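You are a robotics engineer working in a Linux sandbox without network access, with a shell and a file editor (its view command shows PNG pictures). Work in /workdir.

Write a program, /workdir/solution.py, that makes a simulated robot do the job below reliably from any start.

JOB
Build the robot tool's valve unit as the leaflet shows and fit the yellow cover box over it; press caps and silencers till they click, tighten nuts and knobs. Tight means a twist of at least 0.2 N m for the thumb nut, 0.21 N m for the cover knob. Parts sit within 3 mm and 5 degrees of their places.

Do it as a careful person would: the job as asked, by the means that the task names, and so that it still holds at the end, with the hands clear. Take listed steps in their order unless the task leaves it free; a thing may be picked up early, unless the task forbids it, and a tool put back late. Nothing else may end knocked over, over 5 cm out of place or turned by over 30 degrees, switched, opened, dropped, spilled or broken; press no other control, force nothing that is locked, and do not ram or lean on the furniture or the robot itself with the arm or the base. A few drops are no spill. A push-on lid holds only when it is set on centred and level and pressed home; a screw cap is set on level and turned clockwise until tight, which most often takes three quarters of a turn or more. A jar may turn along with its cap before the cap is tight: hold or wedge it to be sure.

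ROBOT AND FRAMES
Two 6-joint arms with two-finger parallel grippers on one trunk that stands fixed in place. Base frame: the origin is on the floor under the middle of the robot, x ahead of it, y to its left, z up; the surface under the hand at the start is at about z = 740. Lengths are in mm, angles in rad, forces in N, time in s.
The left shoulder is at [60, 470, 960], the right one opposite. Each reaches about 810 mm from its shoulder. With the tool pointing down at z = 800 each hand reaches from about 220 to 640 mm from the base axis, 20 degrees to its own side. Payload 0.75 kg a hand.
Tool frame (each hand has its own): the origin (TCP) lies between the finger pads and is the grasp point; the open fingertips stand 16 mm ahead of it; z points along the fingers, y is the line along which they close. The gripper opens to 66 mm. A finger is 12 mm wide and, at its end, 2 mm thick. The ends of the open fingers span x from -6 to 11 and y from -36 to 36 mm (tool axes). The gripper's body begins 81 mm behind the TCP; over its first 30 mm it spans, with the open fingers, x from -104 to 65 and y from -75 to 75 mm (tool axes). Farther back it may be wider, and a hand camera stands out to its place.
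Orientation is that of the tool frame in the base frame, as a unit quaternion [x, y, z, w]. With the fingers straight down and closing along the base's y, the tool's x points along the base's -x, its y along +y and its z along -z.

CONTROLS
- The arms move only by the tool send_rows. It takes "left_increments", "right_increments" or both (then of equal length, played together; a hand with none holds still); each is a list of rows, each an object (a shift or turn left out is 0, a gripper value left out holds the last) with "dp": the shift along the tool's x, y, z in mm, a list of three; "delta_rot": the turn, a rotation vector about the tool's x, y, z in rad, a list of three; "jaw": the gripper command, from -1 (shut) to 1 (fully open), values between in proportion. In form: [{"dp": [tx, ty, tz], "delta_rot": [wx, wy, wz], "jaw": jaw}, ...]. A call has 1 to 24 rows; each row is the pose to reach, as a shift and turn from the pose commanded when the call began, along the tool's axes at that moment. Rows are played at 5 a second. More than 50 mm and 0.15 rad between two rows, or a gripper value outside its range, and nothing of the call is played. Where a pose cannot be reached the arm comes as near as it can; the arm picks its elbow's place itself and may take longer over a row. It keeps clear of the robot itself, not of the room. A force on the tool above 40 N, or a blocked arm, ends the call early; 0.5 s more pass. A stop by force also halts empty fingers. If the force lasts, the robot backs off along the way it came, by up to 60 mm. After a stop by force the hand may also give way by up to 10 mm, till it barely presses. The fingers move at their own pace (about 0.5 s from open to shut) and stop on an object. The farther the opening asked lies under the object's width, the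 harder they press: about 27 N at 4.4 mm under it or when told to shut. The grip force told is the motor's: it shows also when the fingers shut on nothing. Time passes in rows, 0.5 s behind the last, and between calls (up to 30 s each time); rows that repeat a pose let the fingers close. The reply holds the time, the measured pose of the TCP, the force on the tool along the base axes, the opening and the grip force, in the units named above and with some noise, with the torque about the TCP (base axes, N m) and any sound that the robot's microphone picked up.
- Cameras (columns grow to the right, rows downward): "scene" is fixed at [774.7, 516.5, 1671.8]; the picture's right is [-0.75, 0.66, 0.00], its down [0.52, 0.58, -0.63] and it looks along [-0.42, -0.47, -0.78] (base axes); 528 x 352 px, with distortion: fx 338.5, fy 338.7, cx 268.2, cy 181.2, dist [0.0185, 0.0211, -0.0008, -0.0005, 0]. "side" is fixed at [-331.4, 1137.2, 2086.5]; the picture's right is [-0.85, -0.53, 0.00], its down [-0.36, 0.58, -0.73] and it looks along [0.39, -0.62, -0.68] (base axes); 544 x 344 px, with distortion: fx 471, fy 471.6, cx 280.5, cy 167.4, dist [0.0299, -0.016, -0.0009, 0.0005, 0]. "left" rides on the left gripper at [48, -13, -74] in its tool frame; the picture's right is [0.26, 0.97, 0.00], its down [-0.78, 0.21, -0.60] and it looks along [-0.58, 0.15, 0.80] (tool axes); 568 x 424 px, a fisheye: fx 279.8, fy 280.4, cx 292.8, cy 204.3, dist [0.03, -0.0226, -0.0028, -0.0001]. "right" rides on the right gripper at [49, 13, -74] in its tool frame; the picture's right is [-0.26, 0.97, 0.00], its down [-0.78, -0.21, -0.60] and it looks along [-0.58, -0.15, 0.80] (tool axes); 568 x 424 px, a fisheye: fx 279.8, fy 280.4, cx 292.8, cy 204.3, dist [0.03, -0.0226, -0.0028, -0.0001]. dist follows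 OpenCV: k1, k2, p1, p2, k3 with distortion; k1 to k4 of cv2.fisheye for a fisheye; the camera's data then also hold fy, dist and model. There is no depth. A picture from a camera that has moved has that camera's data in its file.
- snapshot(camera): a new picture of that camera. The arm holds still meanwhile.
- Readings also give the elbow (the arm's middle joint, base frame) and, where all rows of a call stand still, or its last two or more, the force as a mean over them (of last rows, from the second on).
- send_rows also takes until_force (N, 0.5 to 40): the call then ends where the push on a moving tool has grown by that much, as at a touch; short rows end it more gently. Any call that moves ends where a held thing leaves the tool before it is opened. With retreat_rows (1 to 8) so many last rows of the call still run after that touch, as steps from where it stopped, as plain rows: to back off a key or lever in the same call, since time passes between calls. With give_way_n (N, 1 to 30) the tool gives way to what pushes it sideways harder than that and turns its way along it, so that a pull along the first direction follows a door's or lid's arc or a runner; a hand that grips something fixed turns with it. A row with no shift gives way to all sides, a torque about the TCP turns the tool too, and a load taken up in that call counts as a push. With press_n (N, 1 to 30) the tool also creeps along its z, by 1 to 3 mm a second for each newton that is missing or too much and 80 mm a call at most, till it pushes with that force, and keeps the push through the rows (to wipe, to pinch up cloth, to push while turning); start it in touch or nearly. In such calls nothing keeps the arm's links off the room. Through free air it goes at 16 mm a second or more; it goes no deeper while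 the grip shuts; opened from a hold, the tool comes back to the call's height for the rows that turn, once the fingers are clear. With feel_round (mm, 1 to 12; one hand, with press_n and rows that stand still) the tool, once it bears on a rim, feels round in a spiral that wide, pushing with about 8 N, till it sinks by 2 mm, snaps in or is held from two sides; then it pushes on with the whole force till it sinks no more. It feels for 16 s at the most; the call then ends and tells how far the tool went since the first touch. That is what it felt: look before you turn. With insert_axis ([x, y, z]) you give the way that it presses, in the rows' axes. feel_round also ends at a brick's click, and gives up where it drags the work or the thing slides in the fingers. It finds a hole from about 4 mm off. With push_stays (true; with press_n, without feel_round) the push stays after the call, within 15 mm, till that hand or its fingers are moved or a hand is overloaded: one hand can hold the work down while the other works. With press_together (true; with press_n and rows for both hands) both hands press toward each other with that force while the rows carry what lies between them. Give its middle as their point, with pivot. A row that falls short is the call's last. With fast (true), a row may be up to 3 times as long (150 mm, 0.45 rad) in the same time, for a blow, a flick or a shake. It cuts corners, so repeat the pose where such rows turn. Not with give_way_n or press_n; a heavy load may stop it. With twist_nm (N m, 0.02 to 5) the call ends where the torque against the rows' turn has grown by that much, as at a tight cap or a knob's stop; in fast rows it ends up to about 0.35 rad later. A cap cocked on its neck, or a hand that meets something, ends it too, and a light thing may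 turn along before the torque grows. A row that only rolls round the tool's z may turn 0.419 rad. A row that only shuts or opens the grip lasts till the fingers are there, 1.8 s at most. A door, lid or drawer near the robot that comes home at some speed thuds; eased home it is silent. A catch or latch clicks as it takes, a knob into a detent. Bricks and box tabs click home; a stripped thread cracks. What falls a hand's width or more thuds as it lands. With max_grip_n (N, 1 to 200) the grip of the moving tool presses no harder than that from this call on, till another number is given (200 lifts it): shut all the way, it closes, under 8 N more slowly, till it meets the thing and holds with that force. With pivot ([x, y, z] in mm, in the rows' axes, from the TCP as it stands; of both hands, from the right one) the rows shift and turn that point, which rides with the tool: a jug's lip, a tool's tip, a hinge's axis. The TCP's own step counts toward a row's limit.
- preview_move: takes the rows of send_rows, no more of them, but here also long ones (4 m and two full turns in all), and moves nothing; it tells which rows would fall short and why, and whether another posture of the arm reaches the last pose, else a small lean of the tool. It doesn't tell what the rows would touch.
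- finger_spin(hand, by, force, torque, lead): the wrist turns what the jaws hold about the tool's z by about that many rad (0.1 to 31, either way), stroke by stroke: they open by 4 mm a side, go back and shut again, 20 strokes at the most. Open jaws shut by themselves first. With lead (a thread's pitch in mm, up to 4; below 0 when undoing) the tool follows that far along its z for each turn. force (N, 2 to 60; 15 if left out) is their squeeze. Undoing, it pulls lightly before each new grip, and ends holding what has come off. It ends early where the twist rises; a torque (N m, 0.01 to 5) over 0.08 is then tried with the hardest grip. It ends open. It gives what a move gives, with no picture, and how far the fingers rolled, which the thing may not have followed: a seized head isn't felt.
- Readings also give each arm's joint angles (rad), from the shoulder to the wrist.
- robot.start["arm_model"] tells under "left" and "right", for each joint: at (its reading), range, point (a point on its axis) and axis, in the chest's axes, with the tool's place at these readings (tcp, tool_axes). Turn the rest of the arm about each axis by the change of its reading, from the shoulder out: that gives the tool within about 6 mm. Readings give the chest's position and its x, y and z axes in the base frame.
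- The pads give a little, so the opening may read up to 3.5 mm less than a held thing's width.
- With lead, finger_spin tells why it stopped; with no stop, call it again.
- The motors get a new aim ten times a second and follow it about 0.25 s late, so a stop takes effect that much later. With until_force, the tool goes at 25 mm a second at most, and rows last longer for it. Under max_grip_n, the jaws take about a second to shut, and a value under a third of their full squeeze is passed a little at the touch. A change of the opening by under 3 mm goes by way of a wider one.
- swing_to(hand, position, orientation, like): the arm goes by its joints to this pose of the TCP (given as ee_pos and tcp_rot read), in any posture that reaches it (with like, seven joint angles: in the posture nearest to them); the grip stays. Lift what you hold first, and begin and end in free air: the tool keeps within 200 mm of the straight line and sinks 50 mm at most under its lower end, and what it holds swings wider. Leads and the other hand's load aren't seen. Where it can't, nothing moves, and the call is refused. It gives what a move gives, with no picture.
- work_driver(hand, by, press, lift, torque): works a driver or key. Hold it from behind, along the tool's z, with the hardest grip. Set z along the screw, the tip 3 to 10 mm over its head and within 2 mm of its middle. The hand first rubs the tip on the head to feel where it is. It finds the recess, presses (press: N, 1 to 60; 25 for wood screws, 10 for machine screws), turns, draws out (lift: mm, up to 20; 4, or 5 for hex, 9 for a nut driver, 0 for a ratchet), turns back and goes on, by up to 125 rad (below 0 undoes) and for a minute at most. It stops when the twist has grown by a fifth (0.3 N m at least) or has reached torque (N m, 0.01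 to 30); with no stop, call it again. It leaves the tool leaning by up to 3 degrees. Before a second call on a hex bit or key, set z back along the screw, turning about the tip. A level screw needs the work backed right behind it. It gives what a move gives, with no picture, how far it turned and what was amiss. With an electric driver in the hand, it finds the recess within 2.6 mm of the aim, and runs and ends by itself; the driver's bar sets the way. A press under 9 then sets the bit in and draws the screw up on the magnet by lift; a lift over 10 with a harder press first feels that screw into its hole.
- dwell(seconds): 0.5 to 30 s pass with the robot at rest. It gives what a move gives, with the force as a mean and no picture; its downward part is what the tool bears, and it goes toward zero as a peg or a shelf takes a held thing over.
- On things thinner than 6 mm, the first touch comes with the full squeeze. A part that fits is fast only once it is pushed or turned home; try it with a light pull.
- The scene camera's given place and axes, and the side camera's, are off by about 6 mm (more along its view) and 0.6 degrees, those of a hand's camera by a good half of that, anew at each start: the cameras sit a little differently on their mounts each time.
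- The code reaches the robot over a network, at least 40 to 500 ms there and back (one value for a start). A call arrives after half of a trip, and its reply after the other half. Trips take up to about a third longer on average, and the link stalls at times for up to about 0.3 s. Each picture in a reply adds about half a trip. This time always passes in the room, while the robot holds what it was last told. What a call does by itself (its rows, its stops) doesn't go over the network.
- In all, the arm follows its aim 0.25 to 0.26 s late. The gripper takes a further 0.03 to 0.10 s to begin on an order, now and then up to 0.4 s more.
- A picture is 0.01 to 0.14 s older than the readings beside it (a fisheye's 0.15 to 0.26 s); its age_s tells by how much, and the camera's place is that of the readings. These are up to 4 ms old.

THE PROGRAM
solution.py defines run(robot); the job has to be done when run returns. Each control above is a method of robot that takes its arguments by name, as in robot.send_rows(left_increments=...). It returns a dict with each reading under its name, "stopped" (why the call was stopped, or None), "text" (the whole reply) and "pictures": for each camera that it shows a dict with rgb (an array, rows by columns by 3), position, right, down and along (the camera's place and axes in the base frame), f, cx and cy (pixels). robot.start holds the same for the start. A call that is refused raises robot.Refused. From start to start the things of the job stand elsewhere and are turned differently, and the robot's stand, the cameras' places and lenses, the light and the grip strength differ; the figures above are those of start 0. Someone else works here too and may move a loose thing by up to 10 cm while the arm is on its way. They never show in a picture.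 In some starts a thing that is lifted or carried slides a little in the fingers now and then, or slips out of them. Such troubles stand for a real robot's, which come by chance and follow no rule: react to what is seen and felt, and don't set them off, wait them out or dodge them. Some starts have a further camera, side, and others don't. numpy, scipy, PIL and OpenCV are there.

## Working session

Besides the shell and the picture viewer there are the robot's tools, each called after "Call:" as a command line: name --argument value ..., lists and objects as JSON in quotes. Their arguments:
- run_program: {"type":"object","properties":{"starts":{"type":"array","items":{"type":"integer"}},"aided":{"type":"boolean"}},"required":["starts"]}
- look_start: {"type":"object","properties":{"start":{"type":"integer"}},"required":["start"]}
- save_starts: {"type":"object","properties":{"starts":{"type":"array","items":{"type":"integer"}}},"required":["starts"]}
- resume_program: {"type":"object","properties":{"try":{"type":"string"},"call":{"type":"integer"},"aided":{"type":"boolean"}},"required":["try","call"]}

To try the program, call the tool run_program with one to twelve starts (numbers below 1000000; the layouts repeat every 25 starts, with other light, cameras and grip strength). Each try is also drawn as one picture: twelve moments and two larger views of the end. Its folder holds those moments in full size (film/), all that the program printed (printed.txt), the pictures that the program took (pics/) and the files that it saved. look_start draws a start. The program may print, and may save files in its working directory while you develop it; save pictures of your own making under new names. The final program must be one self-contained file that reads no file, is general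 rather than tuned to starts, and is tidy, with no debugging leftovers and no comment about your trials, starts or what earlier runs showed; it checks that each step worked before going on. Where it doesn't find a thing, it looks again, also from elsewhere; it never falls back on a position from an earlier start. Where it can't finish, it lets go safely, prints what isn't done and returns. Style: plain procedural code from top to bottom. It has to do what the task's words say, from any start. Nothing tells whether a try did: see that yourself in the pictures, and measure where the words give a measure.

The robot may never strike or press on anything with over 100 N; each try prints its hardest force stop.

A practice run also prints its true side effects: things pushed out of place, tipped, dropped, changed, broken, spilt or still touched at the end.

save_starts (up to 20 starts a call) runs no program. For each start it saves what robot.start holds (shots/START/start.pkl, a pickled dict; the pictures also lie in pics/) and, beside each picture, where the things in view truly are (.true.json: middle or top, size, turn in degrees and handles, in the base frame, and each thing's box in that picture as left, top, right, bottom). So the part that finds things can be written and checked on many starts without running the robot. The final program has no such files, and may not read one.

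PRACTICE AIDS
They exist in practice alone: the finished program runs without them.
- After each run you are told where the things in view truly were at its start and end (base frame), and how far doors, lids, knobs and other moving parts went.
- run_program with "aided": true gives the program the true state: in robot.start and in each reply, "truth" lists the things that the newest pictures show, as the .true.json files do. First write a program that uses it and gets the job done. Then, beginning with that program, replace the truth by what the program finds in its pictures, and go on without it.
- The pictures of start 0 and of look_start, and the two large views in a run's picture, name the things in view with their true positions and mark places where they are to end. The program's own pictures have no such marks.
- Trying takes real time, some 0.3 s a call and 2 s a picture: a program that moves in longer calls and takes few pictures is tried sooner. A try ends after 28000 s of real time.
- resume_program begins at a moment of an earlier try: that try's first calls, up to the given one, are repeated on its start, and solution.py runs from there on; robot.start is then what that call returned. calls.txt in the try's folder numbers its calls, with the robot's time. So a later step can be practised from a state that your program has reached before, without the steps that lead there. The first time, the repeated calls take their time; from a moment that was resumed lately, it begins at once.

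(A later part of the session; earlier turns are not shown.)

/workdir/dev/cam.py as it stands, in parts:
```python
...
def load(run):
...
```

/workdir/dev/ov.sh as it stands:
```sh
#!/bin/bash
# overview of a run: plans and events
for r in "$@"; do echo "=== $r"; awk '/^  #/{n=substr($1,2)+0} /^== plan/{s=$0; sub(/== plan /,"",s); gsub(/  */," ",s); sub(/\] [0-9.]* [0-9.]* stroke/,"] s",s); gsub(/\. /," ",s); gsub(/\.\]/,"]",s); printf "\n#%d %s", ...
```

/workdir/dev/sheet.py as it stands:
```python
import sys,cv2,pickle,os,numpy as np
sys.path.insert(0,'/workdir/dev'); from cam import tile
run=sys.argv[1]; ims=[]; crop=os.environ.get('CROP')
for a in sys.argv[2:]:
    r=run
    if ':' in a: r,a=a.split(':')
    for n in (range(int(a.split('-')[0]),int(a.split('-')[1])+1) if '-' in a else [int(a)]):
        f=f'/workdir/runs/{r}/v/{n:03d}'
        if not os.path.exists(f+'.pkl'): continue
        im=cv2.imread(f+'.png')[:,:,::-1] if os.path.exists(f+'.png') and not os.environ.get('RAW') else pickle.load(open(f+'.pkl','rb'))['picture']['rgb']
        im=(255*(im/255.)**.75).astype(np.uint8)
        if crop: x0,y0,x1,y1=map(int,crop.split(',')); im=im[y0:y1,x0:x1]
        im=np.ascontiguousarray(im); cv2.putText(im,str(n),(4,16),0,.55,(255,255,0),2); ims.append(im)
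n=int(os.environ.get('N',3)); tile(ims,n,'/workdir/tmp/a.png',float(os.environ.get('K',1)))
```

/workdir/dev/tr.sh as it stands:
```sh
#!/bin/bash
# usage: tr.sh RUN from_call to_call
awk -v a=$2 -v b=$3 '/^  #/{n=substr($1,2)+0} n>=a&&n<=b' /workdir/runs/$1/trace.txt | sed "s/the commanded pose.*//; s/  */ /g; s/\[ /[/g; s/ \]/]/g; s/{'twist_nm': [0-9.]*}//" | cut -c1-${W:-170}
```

```bash
cd /workdir && G="cover" W=300 dev/ov.sh 028_start600; W=230 dev/tr.sh 028_start600 548 578
```

```text
=== 028_start600
#532 cover right cost 2.9 final w 11 tilt 30>30 [ 327 -505 740] [394 -51 752] s 0 m6.5 m1.9
 #548 t=1258 r 4 seat_cover/come_down [395.9 -49.8 920.] off [1. 1.7 -0.1] 0.5 deg F [2. 1. 1.] Tz 0.13 w 11.6 g 23.3 
 #549 t=1259 r 4 seat_cover/come_down [395.6 -51.3 918.6] off [0.7 0.2 -1.5] 0.2 deg F [3. 2. 0.] Tz 0.18 w 11.6 g 22.8 
 #550 t=1261 r 4 seat_cover/come_down [397.2 -51. 918.8] off [2.3 0.4 -1.3] 0.2 deg F [-2. -2. -1.] Tz -0.02 w 11.6 g 22.8 
 #551 picture 67 left
 fit cover 0.79 248 [-2.12 2.62 1.4 -0.48 -0.46 -0.28] [0.47 0.51 0.27 0.23 0.22 0.25]
 fixture 0.82 263 [-1.25 0.18 -0.08 -0.09 0.11 0.04] [1.23 0.91 1.26 0.18 0.21 0.15]
 miss 1.9 height 19.0
 #552 t=1263 r 4 seat_cover/come_down [395.5 -53. 917.1] off [-0.1 -0.7 -3.7] 0.5 deg F [7. 7. -2.] Tz 0.16 w 11.6 g 23.7 
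 #553 t=1265 r 4 seat_cover/come_down [395.1 -53. 917.1] off [-0.5 -0.7 -3.7] 0.4 deg F [6. 5. -2.] Tz 0.17 w 11.6 g 22.4 
 #554 t=1266 r 4 seat_cover/come_down [394.8 -54. 918.] off [-0.8 -1.7 -2.8] 0.4 deg F [6. 6. -2.] Tz 0.17 w 11.6 g 23.1 
 #555 t=1268 r 4 seat_cover/come_down [394.6 -54.7 915.6] off [-0.9 -2.4 -5.2] 0.3 deg F [6. 6. -2.] Tz 0.17 w 11.6 g 23.6 
 #556 t=1270 r 4 seat_cover/come_down [395.3 -53.5 920.7] off [-0.3 -1.2 -0.1] 0.3 deg F [5. 5. -0.] Tz 0.17 w 11.6 g 23.2 
 #557 t=1272 r 9 seat_cover/lower [394. -53.7 900.9] off [-1.6 -1.4 1.1] 0.3 deg F [4. 2. 6.] Tz 0.22 w 11.6 g 22.8 
 #558 picture 68 left
 fit cover 0.74 230 [-2.24 1.63 0.53 0.78 -0.56 -0.51] [0.61 0.64 0.38 0.27 0.3 0.28]
 fixture 0.91 226 [-0.18 0.07 -0.38 -0.06 0.03 -0.02] [1.16 0.93 1.21 0.18 0.2 0.15]
 height 2.1
 #559 t=1274 r 1 put/let_go/set_fingers [393.8 -54.5 900.6] off [-1.7 -2.2 0.8] 0.5 deg F [-2. -3. -2.] Tz -0.2 w 20.6 g 0.1 
 #560 t=1276 r 3 let_go/rise [393. -54.5 935.2] off [-0.8 -0. -0.4] 0.6 deg F [-1. -0. -8.] Tz -0.16 w 20.6 g 0.1 
 #561 picture 69 left
 fixture 0.93 229 [-0.21 0.07 -0.39 -0.07 0.04 -0.02] [1.15 0.93 1.21 0.18 0.2 0.15]
 fit cover 0.75 232 [-0.32 -1.4 2.19 -0.26 -1.54 -0.08] [0.42 0.44 0.45 0.29 0.33 0.23]
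CHECKPOINT 561 cpu 103 real 1988
== plan knob right cost 10.6 REGRIP w 29 tilt 0>0 [510. -334. 740.] [230. -60. 740.] 45.0 45.0 stroke 0
 #562 t=1292 l 18 travel/travel [290.4 498.6 1009.4] off [0.4 -1.4 -0.6] 0.6 deg F [0. -1. -7.] Tz -0.01 w 65.8 g 0.0 
 #563 t=1298 r 21 pick/travel [509.2 -337.5 796.9] off [-0.4 -3.3 0.4] 0.4 deg F [4. 1. 5.] Tz 0.05 w 66.0 g 0.1 
 #564 picture 70 right
 fit knob 1.00 46 [-0.16 -0.36 0.27 -0.01 0.02 0.72] [0.38 0.17 0.78 0.4 0.4 2.04]
 fit knob 1.00 46 [-0.16 -0.36 0.27 -0.01 0.02 0.72] [0.38 0.17 0.78 0.4 0.4 2.04]
 fit knob 0.52 23 [0.19 -0.4 0. -0. -0.01 -1.34] [0.55 0.26 1.06 0.4 0.4 4.47]
 fit knob 0.53 23 [0.19 -0.41 -0.02 -0. -0.01 -1.31] [0.55 0.26 1.06 0.4 0.4 4.6]
 fit knob 0.51 26 [0.24 -0.27 -0.11 0. -0.01 1.06] [0.55 0.27 1.08 0.4 0.4 4.28]
 fit knob 0.51 26 [0.24 -0.27 -0.11 0. -0.01 1.06] [0.55 0.27 1.08 0.4 0.4 4.28]
 fit knob 0.46 22 [0.17 -0.32 0.04 0. -0.01 0.22] [0.54 0.24 1.09 0.4 0.4 4.49]
 fit knob 0.46 22 [0.17 -0.32 0.04 0. -0.01 0.22] [0.54 0.24 1.09 0.4 0.4 4.49]
 fit knob 1.00 best
 support 2.71 3744.0
 #565 t=1300 r 5 pick/come_down [508. -336. 782.5] off [-1.4 -1.4 -0.3] 0.3 deg F [2. 1. 4.] Tz 0.04 w 45.2 g 0.0 
 #566 t=1302 r 4 pick/come_down [510.1 -334.4 782.] off [0.7 0.2 -0.8] 0.3 deg F [-1. -1. 4.] Tz 0.07 w 45.2 g 0.1 
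 #567 t=1303 r 3 make_move/pick [505.8 -335.3 758.1] off [-3.6 -0.8 -3.6] 0.9 deg F [-7. -3. 4.] Tz 0.02 w 45.2 g 0.0 
 #568 t=1304 r 1 make_move/pick [510.9 -334.2 759.7] off [1.5 0.3 -2.1] 0.3 deg F [-0. -0. -5.] Tz -0.06 w 45.2 g 0.0 
 #569 t=1306 r 1 ke_move/pick/set_fingers [513.8 -333.7 762.2] off [4.4 0.8 0.4] 0.7 deg F [2. 1. 0.] Tz -0.1 w 27.4 g 23.0 
 #570 t=1307 r 3 pick/rise [516.1 -333.5 791.1] off [2.4 0.1 -1.] 0.1 deg F [0. 0. -8.] Tz 0.05 w 27.4 g 22.7 
 #571 t=1313 r 24 put/travel [352.9 -121.8 939.2] off [124.4 -61.8 153.8] 55.2 deg F [11. 12. -0.] Tz 0.03 w 27.4 g 23.4 
 #572 t=1317 r 18 put/travel [228.9 -59.8 786.] off [0.4 0.2 0.6] 0.3 deg F [2. 2. 5.] Tz 0.12 w 27.4 g 23.0 
 #573 picture 71 right
 fit knob 0.67 28 [0.17 0.05 0.41 -0.01 0.37 -0.05] [0.5 0.24 0.67 1.07 1.62 1.13]
 #574 t=1320 r 6 put/come_down [230. -60.4 764.6] off [1.5 -0.5 -0.2] 0.3 deg F [1. 3. 4.] Tz 0.03 w 27.4 g 23.1 
 #575 t=1321 r 4 put/lower [230. -60.2 760.9] off [1.6 -0.2 1.1] 0.3 deg F [2. 5. 14.] Tz -0.05 w 27.4 g 23.0 
 #576 t=1323 r 1 put/let_go/set_fingers [230. -60.2 761.] off [1.6 -0.2 1.2] 0.3 deg F [-0. -2. 1.] Tz -0.08 w 45.4 g 0.1 
 #577 t=1324 r 3 let_go/rise [230.2 -60.7 792.5] off [0.1 -0.5 -3.5] 0.3 deg F [-1. -1. -9.] Tz -0.06 w 45.4 g 0.0 
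== plan knob left cost 5.2 final w 29 tilt 8>8 [230. -60. 740.] [425. 44. 860.] 45.0 39.0 stroke 150
 #578 t=1333 r 24 travel/travel [354.7 -373.5 987.2] off [64.7 126.5 -22.8] 61.7 deg F [10. 3. 1.] Tz 0.0 w 45.4 g 0.1 
```

```bash
cd /workdir && sed -n 70,125p runs/028_start601/trace.txt | cut -c1-300; cat > dev/t92.py <<'E'
import pickle,sys,glob,numpy as np
np.set_printoptions(precision=3,suppress=True,linewidth=200)
run=sys.argv[1]
f=sorted(glob.glob(f'/workdir/runs/{run}/c/*.pkl'),key=lambda s:int(s.split('/')[-1][:-4]))[-1]
j=pickle.load(open(f,'rb'))
for e in j['log']:
    if int(sys.argv[2])<=e[0]<=int(sys.argv[3]): print(e[0],e[1][0],'j',e[2],'cmd',e[3],'goal',e[4])
E
python dev/t92.py 028_start601 26 56
```

```text
  #50 t=105 r 14 survey_tour/travel [ 480.4 -136.7 1036.8] off [233.7 117.2  26.8] 0.6 deg F [ -7.  -6. -12.] Tz -0.04 w 66.0 g 0.1   right hand out of reach, approached as far as the arm can: row 1 (row 1: joint 3 at its end (1 is at the shoulder); short by 10.0 mm and 0.0 rad)
  #51 t=106 r 14 survey_tour/travel [ 475.7 -135.7 1043.8] off [228.9 118.2  33.8] 0.6 deg F [-12. -10. -15.] Tz -0.01 w 66.0 g 0.0   right hand out of reach, approached as far as the arm can: row 1 (row 1: joint 3, 5 at its end (1 is at the shoulder); short by 12.0 mm and 0.0 rad)
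  #52 t=107 r 15 survey_tour/travel [ 471.4 -135.5 1048.6] off [224.6 118.5  38.6] 0.7 deg F [-11.  -9. -15.] Tz -0.01 w 66.0 g 0.0   right hand out of reach, approached as far as the arm can: row 1 (row 1: joint 3, 5 at its end (1 is at the shoulder); short by 14.0 mm and 0.0 rad)
  #53 t=109 r 10 survey_tour/travel [ 454.9 -116.3 1050.8] off [ 208.1 -112.4   40.8] 0.4 deg F [-1.  0. -7.] Tz 0.0 w 66.0 g 0.0   right hand out of reach, approached as far as the arm can: row 1 (row 1: joint 3, 5 at its end (1 is at the shoulder); short by 9.0 mm and 0.0 rad)
  #54 t=110 r  9 survey_tour/travel [ 441.3 -103.9 1059.3] off [ 194.6 -100.    49.3] 1.1 deg F [ 1.  2. -1.] Tz -0.07 w 66.0 g 0.0   right hand out of reach, approached as far as the arm can: row 1 (row 1: joint 3, 5 at its end (1 is at the shoulder); short by 13.0 mm and 0.0 rad)
  #55 t=112 r  9 survey_tour/travel [ 426.4  -87.7 1056.2] off [179.7 -83.8  46.2] 0.8 deg F [ -9.  -9. -12.] Tz 0.03 w 66.0 g 0.0   right hand out of reach, approached as far as the arm can: row 1 (row 1: joint 3, 5 at its end (1 is at the shoulder); short by 7.0 mm and 0.0 rad)
  #56 t=113 r 10 survey_tour/travel [ 414.7  -76.7 1054.8] off [167.9 -72.7  44.8] 0.6 deg F [ -4.  -4. -11.] Tz 0.05 w 66.0 g 0.0   right hand out of reach, approached as far as the arm can: row 1 (row 1: joint 3, 5 at its end (1 is at the shoulder); short by 14.0 mm and 0.0 rad)
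base 1.0557733984168134
fitting [ 92. 300.   0.]
fitting [271.02 -52.59  -0.33]
fixture [436.74  96.07] -0.04112250692651816
left [ 1.44 -0.06 -0.11 -4.16 -0.82  0.63 -2.24  0.83 -3.79 -0.37  0.12 -0.09 -0.87  0.06  0.1  -0.25  0.14]
right [ 0.87  1.09 -1.21 -3.25 -0.09  4.61  1.99 -1.01  2.58  0.04 -0.07  0.27  0.7   0.   -0.15 -0.06 -0.41]
part cover           [ 534.2 -332.1  813.9] yaw 32  mean 2.69 area 65421 share 0.93
part clamp bar       [309.  305.2 756.4] yaw 153  mean 2.41 area 6696 share 0.94
part blanking block  [627.8 137.7 757.8] yaw 32  mean 3.16 area 5103 share 0.96
part valve           [419.1 475.2 774. ] yaw 21  mean 2.08 area 5076 share 0.89
part valve           [411.8 411.4 774. ] yaw -3  mean 1.78 area 4797 share 0.94
part valve           [636.4 498.9 774. ] yaw 96  mean 1.86 area 3978 share 0.85
part thumb nut       [291.1 -46.6 747.5] yaw -0  mean 2.75 area 2079 share 0.85
part silencer        [569.8   2.5 758.5] yaw -0  mean 2.99 area 1431 share 0.92
part thumb nut       [277.4  51.5 747.5] yaw 0  mean 2.22 area 1764 share 0.78
part silencer        [405.6 357.8 758.5] yaw -0  mean 2.84 area 1350 share 0.87
part cap             [290.1 153.6 746. ] yaw -0  mean 3.02 area 1089 share 0.84
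part cap             [419.6 584.  746. ] yaw -0  mean 2.93 area 675 share 0.85
part cap             [353.5 423.3 746. ] yaw -0  mean 3.11 area 261 share 0.84
part knob            [443.3 -80.3 749.2] yaw 38  mean 2.26 area 2529 share 0.93
part coil            [457.1 347.6 752. ] yaw -0  mean 1.87 area 2304 share 0.92
part knob            [ 575.9 -122.4  749.2] yaw 29  mean 2.03 area 1863 share 1.00
part coil            [631.3 366.9 752. ] yaw -0  mean 1.80 area 1908 share 0.96
part coil            [614.3 231.3 752. ] yaw 0  mean 1.63 area 1962 share 0.95
parts 18
CHECKPOINT 56 cpu 30 real 231
== plan silencer left cost 0.7 final w 15 tilt 0>0 [406. 358. 740.] [487. 128. 778.] 31.0 25.0 stroke 0
  #57 t=131 r 18 travel/travel [ 419.   -83.3 1058.7] off [129.  416.7  48.7] 1.2 deg F [-10.  -9. -14.] Tz -0.01 w 66.0 g 0.0   right hand out of reach, approached as far as the arm can: row 1 (row 1: joint 3, 5 at its end (1 is at the shoulder); short by 26.0 mm and 0.017 rad)
  #58 t=133 r 18 travel/travel [ 423.2  -89.8 1062.7] off [133.2 410.2  52.7] 1.0 deg F [-2. -2. -8.] Tz -0.04 w 66.0 g 0.1   right hand out of reach, approached as far as the arm can: row 1 (row 1: joint 3, 5 at its end (1 is at the shoulder); short by 26.0 mm and 0.017 rad)
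  #59 t=134 r 18 travel/travel [ 434.1 -110.  1073.4] off [144.1 390.   63.4] 1.6 deg F [ 2.  2. -3.] Tz -0.08 w 66.0 g 0.0   right hand out of reach, approached as far as the arm can: row 1 (row 1: joint 3, 5 at its end (1 is at the shoulder); short by 11.0 mm and 0.017 rad)
  #60 t=135 r 19 travel/travel [ 433.  -113.2 1087.4] off [143.  386.8  77.4] 2.4 deg F [ 8.  7. 10.] Tz 0.03 w 66.0 g 0.1   right hand out of reach, approached as far as the arm can: row 1 (row 1: joint 3, 5 at its end (1 is at the shoulder); short by 29.0 mm and 0.0 rad)
  #61 t=139 l 16 pick/travel [405.9 353.7 810.6] off [ 0.4 -1.1 -0.4] 0.1 deg F [-8.  3.  3.] Tz 0.09 w 66.3 g 0.0   
  #62 picture 19 left
   fit silencer 0.81 30 [ 0.45  0.58  0.15  0.03  0.01 -0.  ] [0.26 0.43 1.01 0.39 0.38 0.06]
   fit silencer 0.81 30 [ 0.45  0.58  0.15  0.03  0.01 -0.  ] [0.26 0.42 1.01 0.39 0.38 0.06]
   fit silencer 0.81 best
   support 3.08 1458.0
  #63 t=142 l  5 pick/come_down [406.3 355.5 797.6] off [0.2 0.2 0.5] 0.3 deg F [ 2. -1.  6.] Tz 0.11 w 30.9 g 0.0   
  #64 t=144 l  4 make_move/pick [405.8 356.1 774.8] off [-0.2  0.8 -0.4] 0.3 deg F [ 3. -1.  4.] Tz 0.11 w 30.9 g 0.0   
  #65 t=145 l  1 ke_move/pick/set_fingers [406.  356.1 774.4] off [-0.1  0.7 -0.7] 0.1 deg F [ 3. -1.  7.] Tz 0.1 w 13.6 g 32.8   
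  #66 t=147 l  3 pick/rise [405.9 355.3 803.3] off [-0.1 -0.8 -1.1] 0.4 deg F [-1. -0. -8.] Tz -0.07 w 13.6 g 33.3   
  #67 t=148 r 17 travel/travel [ 437.4 -116.1 1082.6] off [147.4 383.9  72.6] 2.0 deg F [6. 5. 4.] Tz -0.01 w 66.0 g 0.1   right hand out of reach, approached as far as the arm can: row 1 (row 1: joint 3, 5 at its end (1 is at the shoulder); short by 27.0 mm and 0.0 rad)
  #68 t=149 r 17 travel/travel [ 441.9 -119.2 1077.6] off [151.9 380.8  67.6] 1.6 deg F [ -7.  -6. -12.] Tz 0.05 w 66.0 g 0.0   right hand out of reach, approached as far as the arm can: row 1 (row 1: joint 3, 5 at its end (1 is at the shoulder); short by 28.0 mm and 0.0 rad)
  #69 t=150 r 18 travel/travel [ 447.8 -127.5 1083.3] off [157.8 372.5  73.3] 2.2 deg F [ -8.  -6. -13.] Tz 0.04 w 66.0 g 0.0   right hand out of reach, approached as far as the arm can: row 1 (row 1: joint 3, 5 at its end (1 is at the shoulder); short by 22.0 mm and 0.0 rad)
  #70 t=151 r 19 travel/travel [ 449.6 -130.5 1082.9] off [159.6 369.5  72.9] 1.9 deg F [ -8.  -7. -13.] Tz 0.04 w 66.0 g 0.0   right hand out of reach, approached as far as the arm can: row 1 (row 1: joint 3, 5 at its end (1 is at the shoulder); short by 28.0 mm and 0.0 rad)
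  #71 t=157 l 22 put/travel [489.5 127.1 846.5] off [0.9 0.7 0.9] 0.1 deg F [ 4. -3.  5.] Tz 0.01 w 13.6 g 33.0   
  #72 t=159 l  2 put/seat_part [489.7 126.3 834.8] off [ 1.  -0.1  1.2] 0.2 deg F [ 3. -2.  5.] Tz -0.03 w 13.6 g 32.7   
  #73 picture 20 left
   fit silencer 0.77 17 [ 0.44 -0.04  0.28  0.13  0.06 -0.01] [0.52 0.34 0.9  1.01 1.63 1.2 ]
26 l j [ 0.102 -0.406  2.148  0.077  1.417  0.117] cmd [ 0.097 -0.411  2.131  0.08   1.415  0.11 ] goal [ 0.1   -0.409  2.146  0.077  1.419  0.113]
27 r j [1.003 0.774 0.318 0.008 2.171 0.022] cmd [ 1.001  0.702  0.457 -0.001  2.107  0.02 ] goal [0.999 0.708 0.471 0.003 2.103 0.017]
29 r j [0.995 0.768 0.38  0.071 1.905 0.314] cmd [0.998 0.742 0.51  0.069 1.868 0.317] goal [1.001 0.773 0.508 0.066 1.872 0.314]
30 r j [0.998 0.83  0.353 0.064 1.918 0.316] cmd [1.003 0.765 0.51  0.062 1.868 0.315] goal [1.001 0.773 0.508 0.066 1.872 0.314]
32 r j [0.963 0.852 0.324 0.131 1.885 1.161] cmd [0.946 0.768 0.55  0.157 1.799 1.497] goal [0.949 0.804 0.549 0.153 1.802 1.494]
33 r j [0.952 0.851 0.34  0.151 1.893 1.336] cmd [0.946 0.768 0.55  0.157 1.799 1.497] goal [0.949 0.804 0.549 0.153 1.802 1.494]
34 r j [0.952 0.881 0.329 0.154 1.908 1.39 ] cmd [0.946 0.768 0.55  0.157 1.799 1.497] goal [0.949 0.804 0.549 0.153 1.802 1.494]
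36 r j [ 1.218  0.965  0.336 -0.272  1.992  1.812] cmd [ 1.221  0.92   0.404 -0.278  1.957  1.824] goal [ 1.219  0.927  0.402 -0.274  1.953  1.821]
38 r j [ 1.213  0.942  0.365 -0.273  1.954  1.771] cmd [ 1.165  0.348  1.441 -0.282  0.892  0.623] goal [ 1.168  0.382  1.442 -0.277  0.897  0.626]
40 r j [ 0.877  0.919  0.364  0.176  1.805 -0.586] cmd [ 0.828  0.837  0.496  0.25   1.707 -0.936] goal [ 0.783  0.867  0.509  0.31   1.682 -1.271]
41 r j [ 0.813  0.928  0.352  0.277  1.784 -1.026] cmd [ 0.781  0.83   0.51   0.315  1.678 -1.274] goal [ 0.783  0.867  0.509  0.31   1.682 -1.271]
43 r j [0.733 0.871 0.366 0.064 1.932 0.67 ] cmd [0.734 0.778 0.456 0.06  1.886 0.677] goal [0.737 0.813 0.455 0.063 1.882 0.674]
45 r j [0.733 0.875 0.354 0.063 1.939 0.673] cmd [0.414 0.538 0.9   0.058 1.678 0.349] goal [0.417 0.571 0.899 0.061 1.682 0.352]
46 r j [0.695 0.871 0.359 0.059 1.943 0.647] cmd [0.414 0.538 0.9   0.058 1.678 0.349] goal [0.417 0.571 0.899 0.061 1.682 0.352]
47 r j [0.635 0.863 0.344 0.061 1.956 0.587] cmd [0.414 0.538 0.9   0.064 1.678 0.349] goal [0.417 0.571 0.899 0.061 1.682 0.352]
48 r j [0.635 0.844 0.367 0.063 1.958 0.586] cmd [0.415 0.538 0.9   0.061 1.678 0.349] goal [0.417 0.571 0.899 0.061 1.682 0.352]
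49 r j [0.645 0.824 0.372 0.064 1.969 0.589] cmd [ 0.842 -0.263  2.009  0.064  1.381  0.776] goal [ 0.839 -0.244  2.008  0.063  1.385  0.773]
50 r j [0.654 0.808 0.371 0.06  1.977 0.599] cmd [ 0.842 -0.263  2.009  0.061  1.381  0.776] goal [ 0.839 -0.244  2.008  0.063  1.385  0.773]
51 r j [0.66  0.8   0.361 0.062 1.993 0.607] cmd [ 0.842 -0.263  2.009  0.066  1.381  0.776] goal [ 0.839 -0.244  2.008  0.063  1.385  0.773]
52 r j [0.666 0.789 0.365 0.062 2.003 0.613] cmd [ 0.842 -0.247  2.009  0.066  1.381  0.776] goal [ 0.839 -0.244  2.008  0.063  1.385  0.773]
53 r j [0.713 0.799 0.337 0.063 2.018 0.656] cmd [1.175 0.476 0.998 0.067 1.637 1.111] goal [1.172 0.509 0.997 0.064 1.641 1.108]
54 r j [0.746 0.771 0.36  0.068 2.005 0.696] cmd [1.175 0.476 0.998 0.067 1.637 1.111] goal [1.172 0.509 0.997 0.064 1.641 1.108]
55 r j [0.788 0.775 0.362 0.067 2.001 0.736] cmd [1.175 0.476 0.998 0.061 1.637 1.111] goal [1.172 0.509 0.997 0.064 1.641 1.108]
56 r j [0.819 0.787 0.345 0.066 2.012 0.767] cmd [1.175 0.476 0.998 0.061 1.637 1.11 ] goal [1.172 0.509 0.997 0.064 1.641 1.108]
```

```bash
cd /workdir && python - <<'E'
import pickle,glob
f=sorted(glob.glob('shots/*/start.pkl'))[0]
s=pickle.load(open(f,'rb'))
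print(s.keys())
import pprint; pprint.pprint(s['arm_model']['right'],width=200,compact=True)
E
python dev/sheet.py 028_start600 67-69
```

```text
dict_keys(['stopped', 'text', 'time_s', 'left_ee_pos', 'left_tcp_rot', 'left_contact_force', 'left_wrist_torque', 'left_width', 'left_finger_force', 'left_joint angles', 'left_elbow', 'right_ee_pos', 'right_tcp_rot', 'right_contact_force', 'right_wrist_torque', 'right_width', 'right_finger_force', 'right_joint angles', 'right_elbow', 'chest position', 'chest axes', 'pictures', 'arm_model'])
{'at': [0.92101, 0.34697, 0.0, 1.27235, -0.00052, 1.53764, 0.91647],
 'axis': [[0.0, 0.0, 1.0], [-0.7962, 0.6051, 0.0], [0.0, 0.0, 0.0], [-0.7962, 0.6051, 0.0], [0.6043, 0.7952, -0.0486], [-0.7962, 0.605, -0.0005], [-0.009, -0.0126, -0.9999]],
 'point': [[60.0, -470.0, -48.1], [60.0, -470.0, 0.0], [60.0, -470.0, 0.0], [155.6, -344.2, 261.9], [276.5, -185.1, 252.2], [336.9, -105.6, 247.3], [336.0, -106.9, 142.6]],
 'range': [[-3.05433, 3.05433], [-1.81514, 1.22173], [0.0, 0.0], [0.03491, 3.10669], [-3.05433, 3.05433], [-1.8326, 2.19911], [-3.05433, 3.05433]],
 'slides': [False, False, False, False, False, False, False],
 'tcp': [335.2, -108.1, 47.6],
 'tool_axes': [[-1.0, -0.0037, 0.0082], [-0.0038, 0.9999, -0.0125], [-0.0082, -0.0126, -0.9999]]}
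```

View /workdir/tmp/a.png

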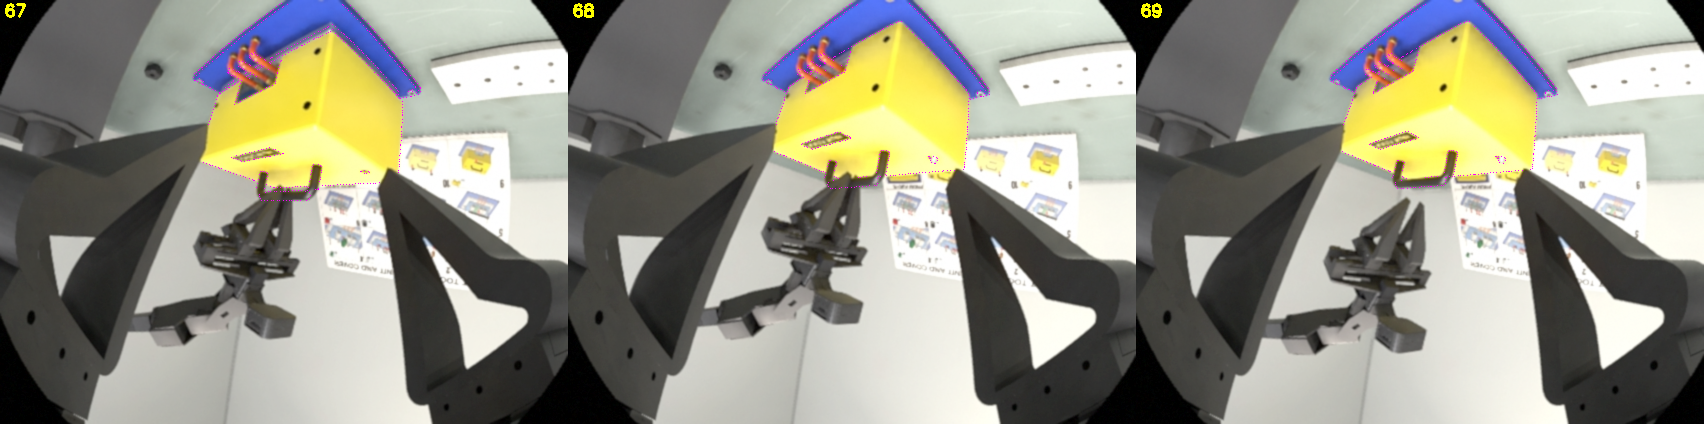

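```bash
cd /workdir && grep -n "picture" runs/028_start600/trace.txt | tail -14; python dev/sheet.py 028_start600 70-75; W=230 dev/tr.sh 028_start600 532 548
```

```text
772:  #511 picture 62 right
788:  #523 picture 63 right
806:  #535 picture 64 right
818:  #543 picture 65 right
821:  #545 picture 66 left
830:  #551 picture 67 left
840:  #558 picture 68 left
846:  #561 picture 69 left
853:  #564 picture 70 right
872:  #573 picture 71 right
883:  #582 picture 72 left
903:  #592 picture 73 left
1051:  #703 picture 74 right
1068:  #710 picture 75 right
 #532 t=1215 r 3 let_go/rise [398. -96.9 891.5] off [-0.5 -0.5 -3.6] 0.5 deg F [0. 1. -8.] Tz 0.0 w 28.5 g 0.1 
CHECKPOINT 532 cpu 100 real 1869
== plan cover right cost 2.9 final w 11 tilt 30>30 [327. -505. 740.] [394. -51. 752.] 27.0 21.0 stroke 0
 #533 t=1222 r 24 pick/travel [282.5 -510.2 1070.8] off [82.1 7.7 22.1] 13.1 deg F [5. -2. 4.] Tz -0.11 w 65.9 g 0.0 
 #534 t=1225 r 9 pick/travel [199.2 -517.8 1049.3] off [-1.2 0.1 0.6] 0.5 deg F [4. -1. 5.] Tz -0.17 w 65.9 g 0.0 
 #535 picture 64 right
 fit cover 0.96 258 [-0.12 -0.57 -0.02 0.16 0.16 0.06] [0.53 0.17 0.47 0.19 0.19 0.15]
 fit cover 0.96 258 [-0.12 -0.57 -0.02 0.16 0.16 0.06] [0.53 0.17 0.47 0.19 0.19 0.15]
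 fit cover 0.96 best
 support 3.04 17856.0
 #536 t=1231 r 24 pick/come_down [327.6 -504.7 965.5] off [0.1 1.3 58.2] 0.6 deg F [1. -1. 6.] Tz 0.16 w 27.0 g 0.1 
 #537 t=1233 r 6 pick/come_down [327.4 -504.6 906.8] off [-0. 1.4 -0.5] 0.8 deg F [1. 1. 6.] Tz 0.17 w 27.0 g 0.0 
 #538 t=1234 r 3 make_move/pick [328.2 -506.3 887.7] off [0.7 -0.3 1.6] 0.7 deg F [1. -2. 6.] Tz 0.2 w 27.0 g 0.0 
 #539 t=1236 r 1 ke_move/pick/set_fingers [328.1 -505.8 886.9] off [0.6 0.3 0.8] 0.5 deg F [-1. -1. 9.] Tz 0.19 w 11.6 g 23.3 
 #540 t=1237 r 3 pick/rise [328.7 -506.1 915.9] off [0.7 -0.3 -1.] 0.5 deg F [1. -0. -13.] Tz -0.16 w 11.6 g 23.2 
 #541 t=1243 r 24 put/travel [426.3 -128.7 1078.6] off [32.1 -78.6 29.3] 12.8 deg F [-13. -8. -11.] Tz -0.11 w 11.6 g 23.1 
 #542 t=1245 r 6 put/travel [394.1 -47.2 1053.3] off [-0.2 2.9 4.] 0.7 deg F [9. 8. 0.] Tz 0.12 w 11.6 g 23.5 
 #543 picture 65 right
 fit cover 0.78 187 [-0.44 -0.3 0.45 -0.38 -0.66 -0.3] [0.31 0.11 0.24 0.13 0.18 0.14]
 #544 t=1250 l 18 <genexpr>/travel [239.5 150. 959.] off [0.4 -1.1 3.4] 1.0 deg F [-0. -1. 6.] Tz 0.14 w 65.8 g 0.1 
 #545 picture 66 left
 fit cover 0.79 211 [-1.03 0.99 0.53 -0.14 -0.29 -0.3] [0.5 0.41 0.3 0.2 0.18 0.21]
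 fixture 0.80 490 [0.19 0.09 -0.52 -0.02 0.03 -0.1] [0.99 0.76 1.06 0.16 0.17 0.13]
 miss 6.5 height 152.7
 #546 t=1255 r 17 seat_cover/come_down [393.3 -54.7 920.8] off [-1.7 -3.2 0.6] 0.5 deg F [1. 2. 1.] Tz 0.18 w 11.6 g 23.4 
 #547 t=1256 r 4 seat_cover/come_down [396. -52.7 919.4] off [1.1 -1.3 -0.7] 0.3 deg F [2. 2. 1.] Tz 0.22 w 11.6 g 23.3 
 #548 t=1258 r 4 seat_cover/come_down [395.9 -49.8 920.] off [1. 1.7 -0.1] 0.5 deg F [2. 1. 1.] Tz 0.13 w 11.6 g 23.3 
```

View /workdir/tmp/a.png

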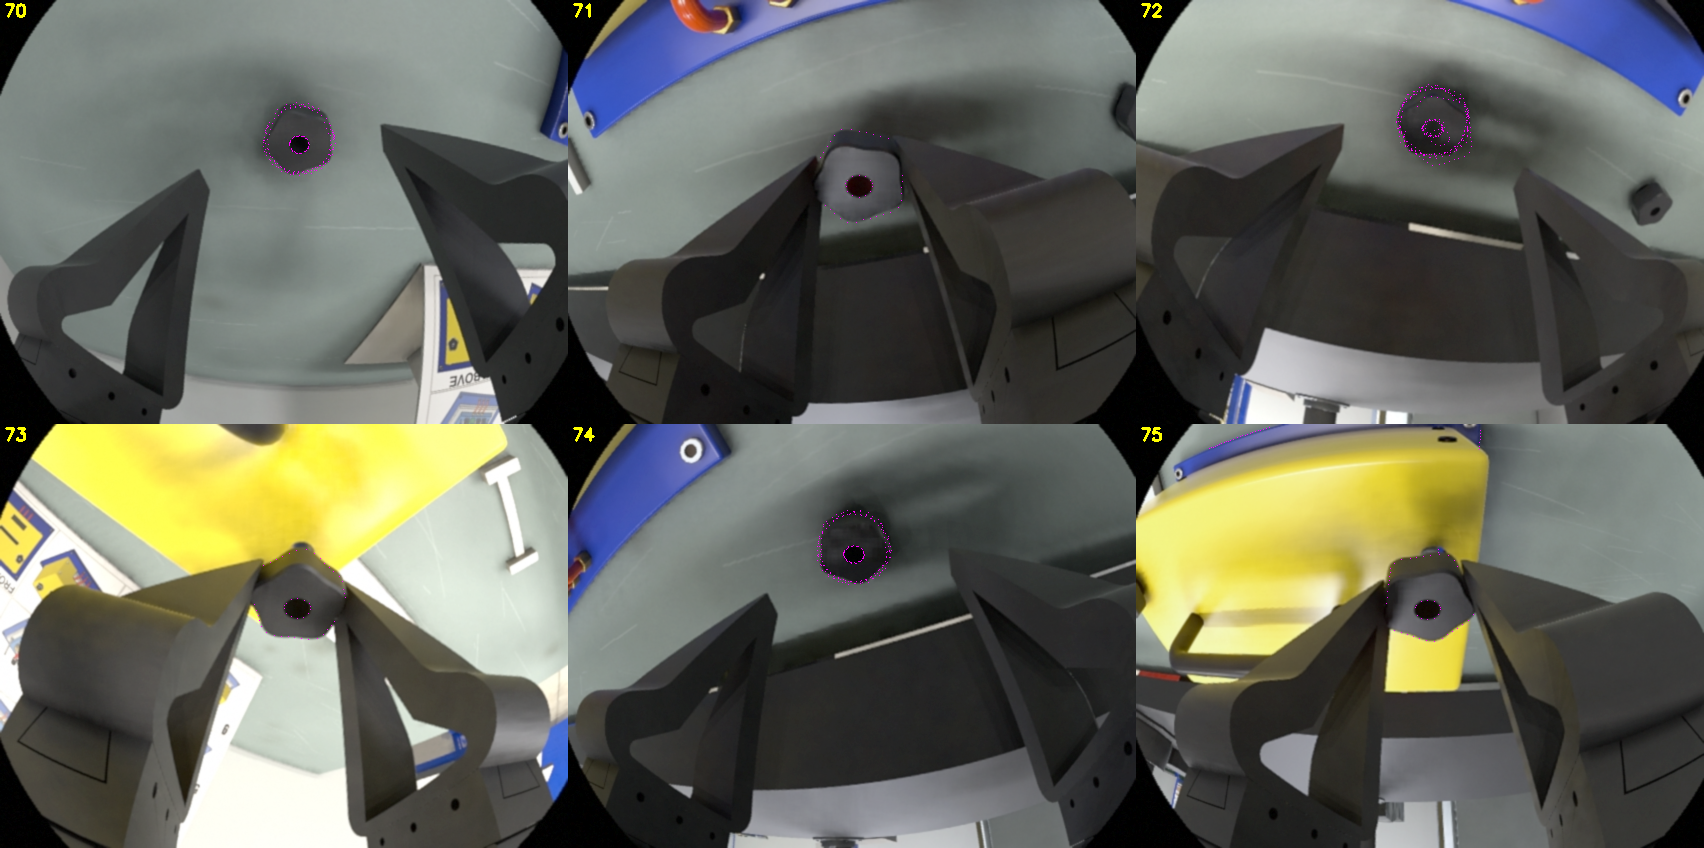

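View /workdir/runs/028_start600/film.png

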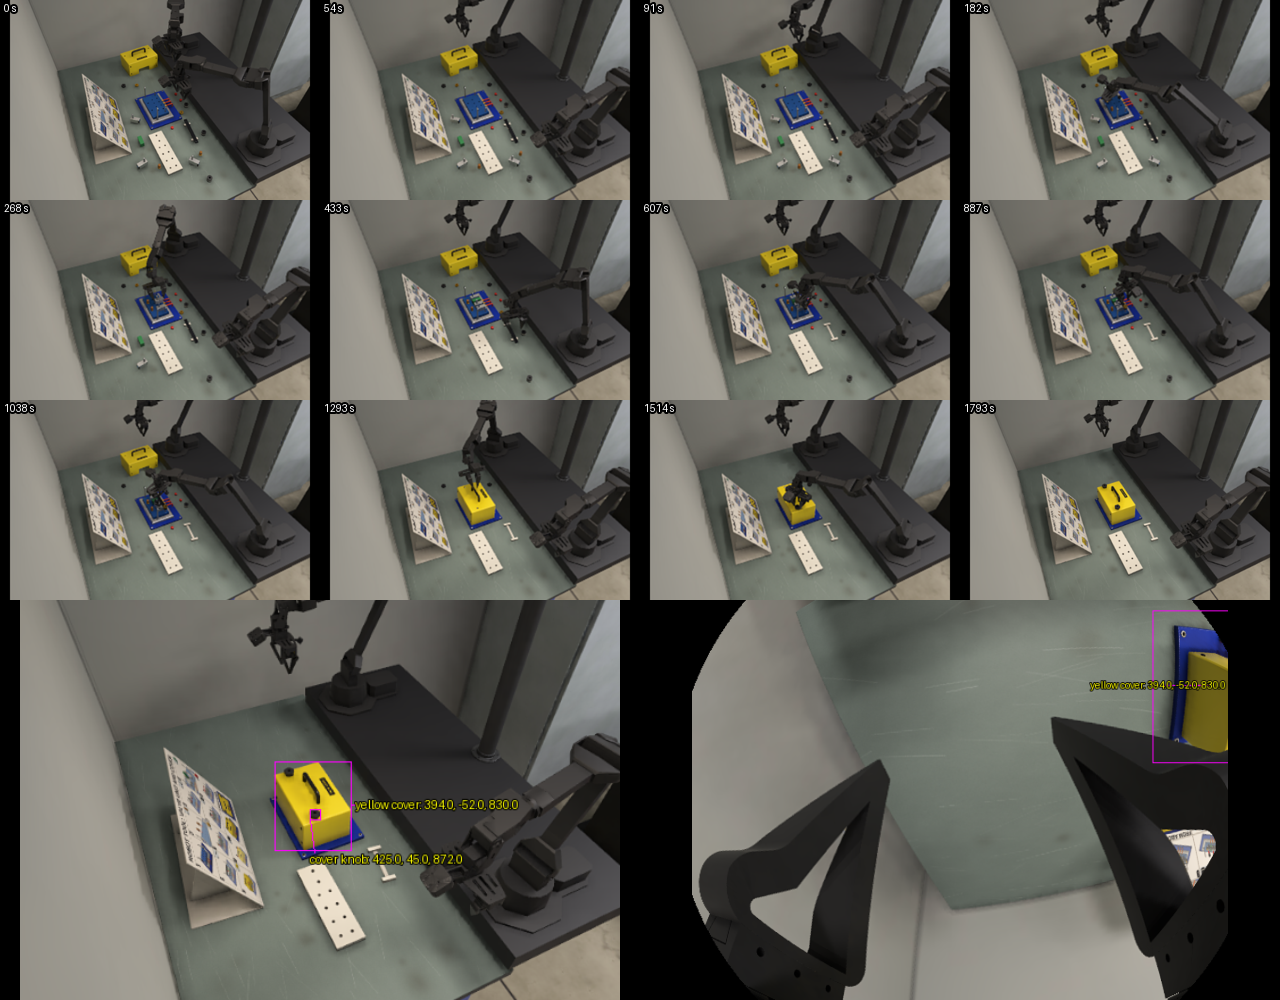

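```bash
cd /workdir && W=230 dev/tr.sh 028_start600 484 533 | grep -v "^ fit\|^ fixture\|travel"; python dev/sheet.py 028_start600 63 65 66
```

```text
 #484 t=1121 l 4 seat_part/come_down [393.8 -1.2 869.9] off [-0.7 0.1 -1.4] 0.2 deg F [4. -5. 5.] Tz 0.02 w 16.6 g 23.2 
 #485 t=1123 l 6 push_in/lower [394.2 -0.6 860.3] off [-0.3 0.7 -0.5] 0.2 deg F [7. -11. 12.] Tz 0.01 w 16.6 g 23.2 heard: snap
 left [-0.28 0.65 -0.46]
 #486 t=1124 l 1 seat_part/push_in [394.2 -0.4 860.3] off [-0. 0.2 -0.] 0.3 deg F [-6. 8. 8.] Tz 0.04 w 16.6 g 23.4 
 #487 t=1126 l 1 put/let_go/set_fingers [393.7 -0.1 860.3] off [-0.5 0.5 -0.] 0.3 deg F [-8. 12. -2.] Tz 0.02 w 28.6 g 0.0 
 #488 t=1127 l 3 let_go/rise [394.2 -1. 893.6] off [0.5 -0.9 -1.7] 0.3 deg F [1. -1. -7.] Tz -0.03 w 28.6 g 0.0 
CHECKPOINT 488 cpu 94 real 1706
== plan cap right cost 1.7 final w 18 tilt 8>8 [220. -120. 740.] [395. -35. 840.] 34.0 28.0 stroke 0
 #493 picture 60 right
 support 2.93 1395.0
 #494 t=1147 r 5 pick/come_down [219.9 -121.3 783.6] off [1.5 -1.3 1.2] 0.2 deg F [2. 3. 5.] Tz 0.13 w 34.0 g 0.1 
 #495 t=1148 r 4 pick/come_down [219.5 -118.5 783.2] off [1. 1.4 0.9] 0.5 deg F [0. 0. 4.] Tz 0.12 w 34.0 g 0.1 
 #496 t=1150 r 4 pick/come_down [219.2 -121.2 782.5] off [0.8 -1.2 0.1] 0.2 deg F [1. 0. 5.] Tz 0.1 w 34.0 g 0.1 
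 #497 t=1151 r 4 make_move/pick [218.4 -120.9 760.6] off [-0.1 -0.9 -0.7] 0.3 deg F [-0. 0. 4.] Tz 0.14 w 34.0 g 0.1 
 #498 t=1152 r 1 ke_move/pick/set_fingers [218.5 -120.8 760.2] off [0. -0.8 -1.1] 0.2 deg F [0. 0. 6.] Tz 0.08 w 16.7 g 23.2 
 #499 t=1154 r 3 pick/rise [218.5 -121.2 788.9] off [-0. -0.5 -1.4] 0.2 deg F [-1. -2. -8.] Tz -0.13 w 16.7 g 23.1 
 #502 t=1163 r 2 put/seat_part [397. -34.6 879.] off [0.8 -0.7 -0.6] 0.3 deg F [1. 1. 4.] Tz -0.03 w 16.7 g 23.0 
 #503 picture 61 right
 #504 t=1165 r 4 seat_part/come_down [398.6 -31.8 871.] off [0.6 0.1 0.8] 0.2 deg F [3. 3. 4.] Tz 0.01 w 16.7 g 23.3 
 #505 t=1167 r 6 push_in/lower [398.2 -32.3 860.5] off [0.2 -0.5 0.7] 0.3 deg F [9. 10. 13.] Tz -0.01 w 16.7 g 22.7 heard: snap
 left [0.17 -0.46 0.7]
 #506 t=1168 r 1 seat_part/push_in [398.1 -32.5 860.6] off [-0.1 -0.1 0.1] 0.2 deg F [-4. -7. 8.] Tz 0.03 w 16.7 g 22.9 
 #507 t=1170 r 1 put/let_go/set_fingers [398.2 -32.3 860.6] off [0. 0. 0.1] 0.2 deg F [4. 6. 2.] Tz -0.04 w 27.7 g 0.1 
 #508 t=1171 r 3 let_go/rise [399.4 -31.5 892.5] off [1.2 0.9 -3.1] 0.5 deg F [0. 0. -7.] Tz 0.03 w 27.7 g 0.1 
CHECKPOINT 508 cpu 97 real 1783
== plan cap right cost 1.5 final w 18 tilt 8>8 [217. -57. 740.] [395. -99. 840.] 34.0 28.0 stroke 0
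 #511 picture 62 right
 support 2.89 1440.0
 #512 t=1181 r 5 pick/come_down [216.1 -59.9 780.9] off [1.4 -2.6 -1.5] 0.2 deg F [2. 3. 5.] Tz 0.11 w 33.7 g 0.1 
 #513 t=1183 r 4 pick/come_down [213.4 -56.2 783.3] off [-1.4 1.2 0.9] 0.5 deg F [1. 3. 5.] Tz 0.09 w 33.7 g 0.0 
 #514 t=1184 r 4 pick/come_down [216.7 -58.5 779.7] off [2. -1.1 -2.7] 0.7 deg F [-4. -6. 5.] Tz 0.02 w 33.7 g 0.2 
 #515 t=1186 r 4 pick/come_down [215.6 -59.3 780.5] off [0.9 -1.9 -1.8] 0.2 deg F [1. 1. 4.] Tz 0.03 w 33.7 g 0.0 
 #516 t=1188 r 4 pick/come_down [214.6 -58.5 783.5] off [-0.1 -1.1 1.1] 0.5 deg F [-1. -4. 4.] Tz 0.02 w 33.7 g 0.0 
 #517 t=1189 r 4 make_move/pick [215.2 -58.3 761.] off [0.5 -0.9 -0.4] 0.6 deg F [2. 2. 4.] Tz 0.1 w 33.7 g 0.0 
 #518 t=1190 r 1 ke_move/pick/set_fingers [214.4 -59.5 759.8] off [-0.3 -2.1 -1.6] 0.5 deg F [-2. -6. 5.] Tz -0.13 w 16.4 g 22.9 
 #519 t=1192 r 3 pick/rise [214. -60.7 787.5] off [-0.4 -1.2 -2.3] 0.5 deg F [-1. -1. -8.] Tz -0.09 w 16.4 g 23.3 
 #522 t=1200 r 2 put/seat_part [396. -97.3 879.7] off [0.1 1. -0.3] 0.3 deg F [2. 1. 6.] Tz 0.08 w 16.4 g 22.8 
 #523 picture 63 right
 #524 t=1202 r 4 seat_part/come_down [398.1 -95.1 872.3] off [0.1 0.2 2.5] 0.2 deg F [2. 3. 6.] Tz -0.05 w 16.4 g 23.1 
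 #525 t=1204 r 4 seat_part/come_down [396.6 -96.3 869.] off [-1.5 -1. -0.8] 0.3 deg F [1. 2. 4.] Tz 0.04 w 16.4 g 23.1 
 #526 t=1205 r 4 seat_part/come_down [397.2 -96.5 868.7] off [-0.8 -1.2 -1.1] 0.3 deg F [-0. 0. 3.] Tz -0.04 w 16.4 g 23.4 
 #527 t=1207 r 4 seat_part/come_down [396.5 -95.9 872.] off [-1.5 -0.6 2.2] 0.2 deg F [2. 2. 5.] Tz -0.01 w 16.4 g 23.1 
 #528 t=1208 r 4 seat_part/come_down [397.8 -95.8 871.1] off [-0.2 -0.6 1.3] 0.1 deg F [2. 2. 6.] Tz -0.02 w 16.4 g 22.6 
 #529 t=1210 r 6 push_in/lower [398.2 -96.8 860.] off [0.1 -1.5 0.7] 0.5 deg F [-2. -4. 10.] Tz 0.09 w 16.4 g 22.6 heard: snap
 left [0.14 -1.55 0.73]
 #530 t=1211 r 1 seat_part/push_in [398.3 -96.8 859.9] off [0.1 -0. -0.1] 0.1 deg F [8. 9. 12.] Tz 0.08 w 16.4 g 22.9 
 #531 t=1213 r 1 put/let_go/set_fingers [398.5 -96.4 860.] off [0.3 0.4 -0.] 0.3 deg F [5. 5. 1.] Tz -0.01 w 28.5 g 0.0 
 #532 t=1215 r 3 let_go/rise [398. -96.9 891.5] off [-0.5 -0.5 -3.6] 0.5 deg F [0. 1. -8.] Tz 0.0 w 28.5 g 0.1 
CHECKPOINT 532 cpu 100 real 1869
== plan cover right cost 2.9 final w 11 tilt 30>30 [327. -505. 740.] [394. -51. 752.] 27.0 21.0 stroke 0
```

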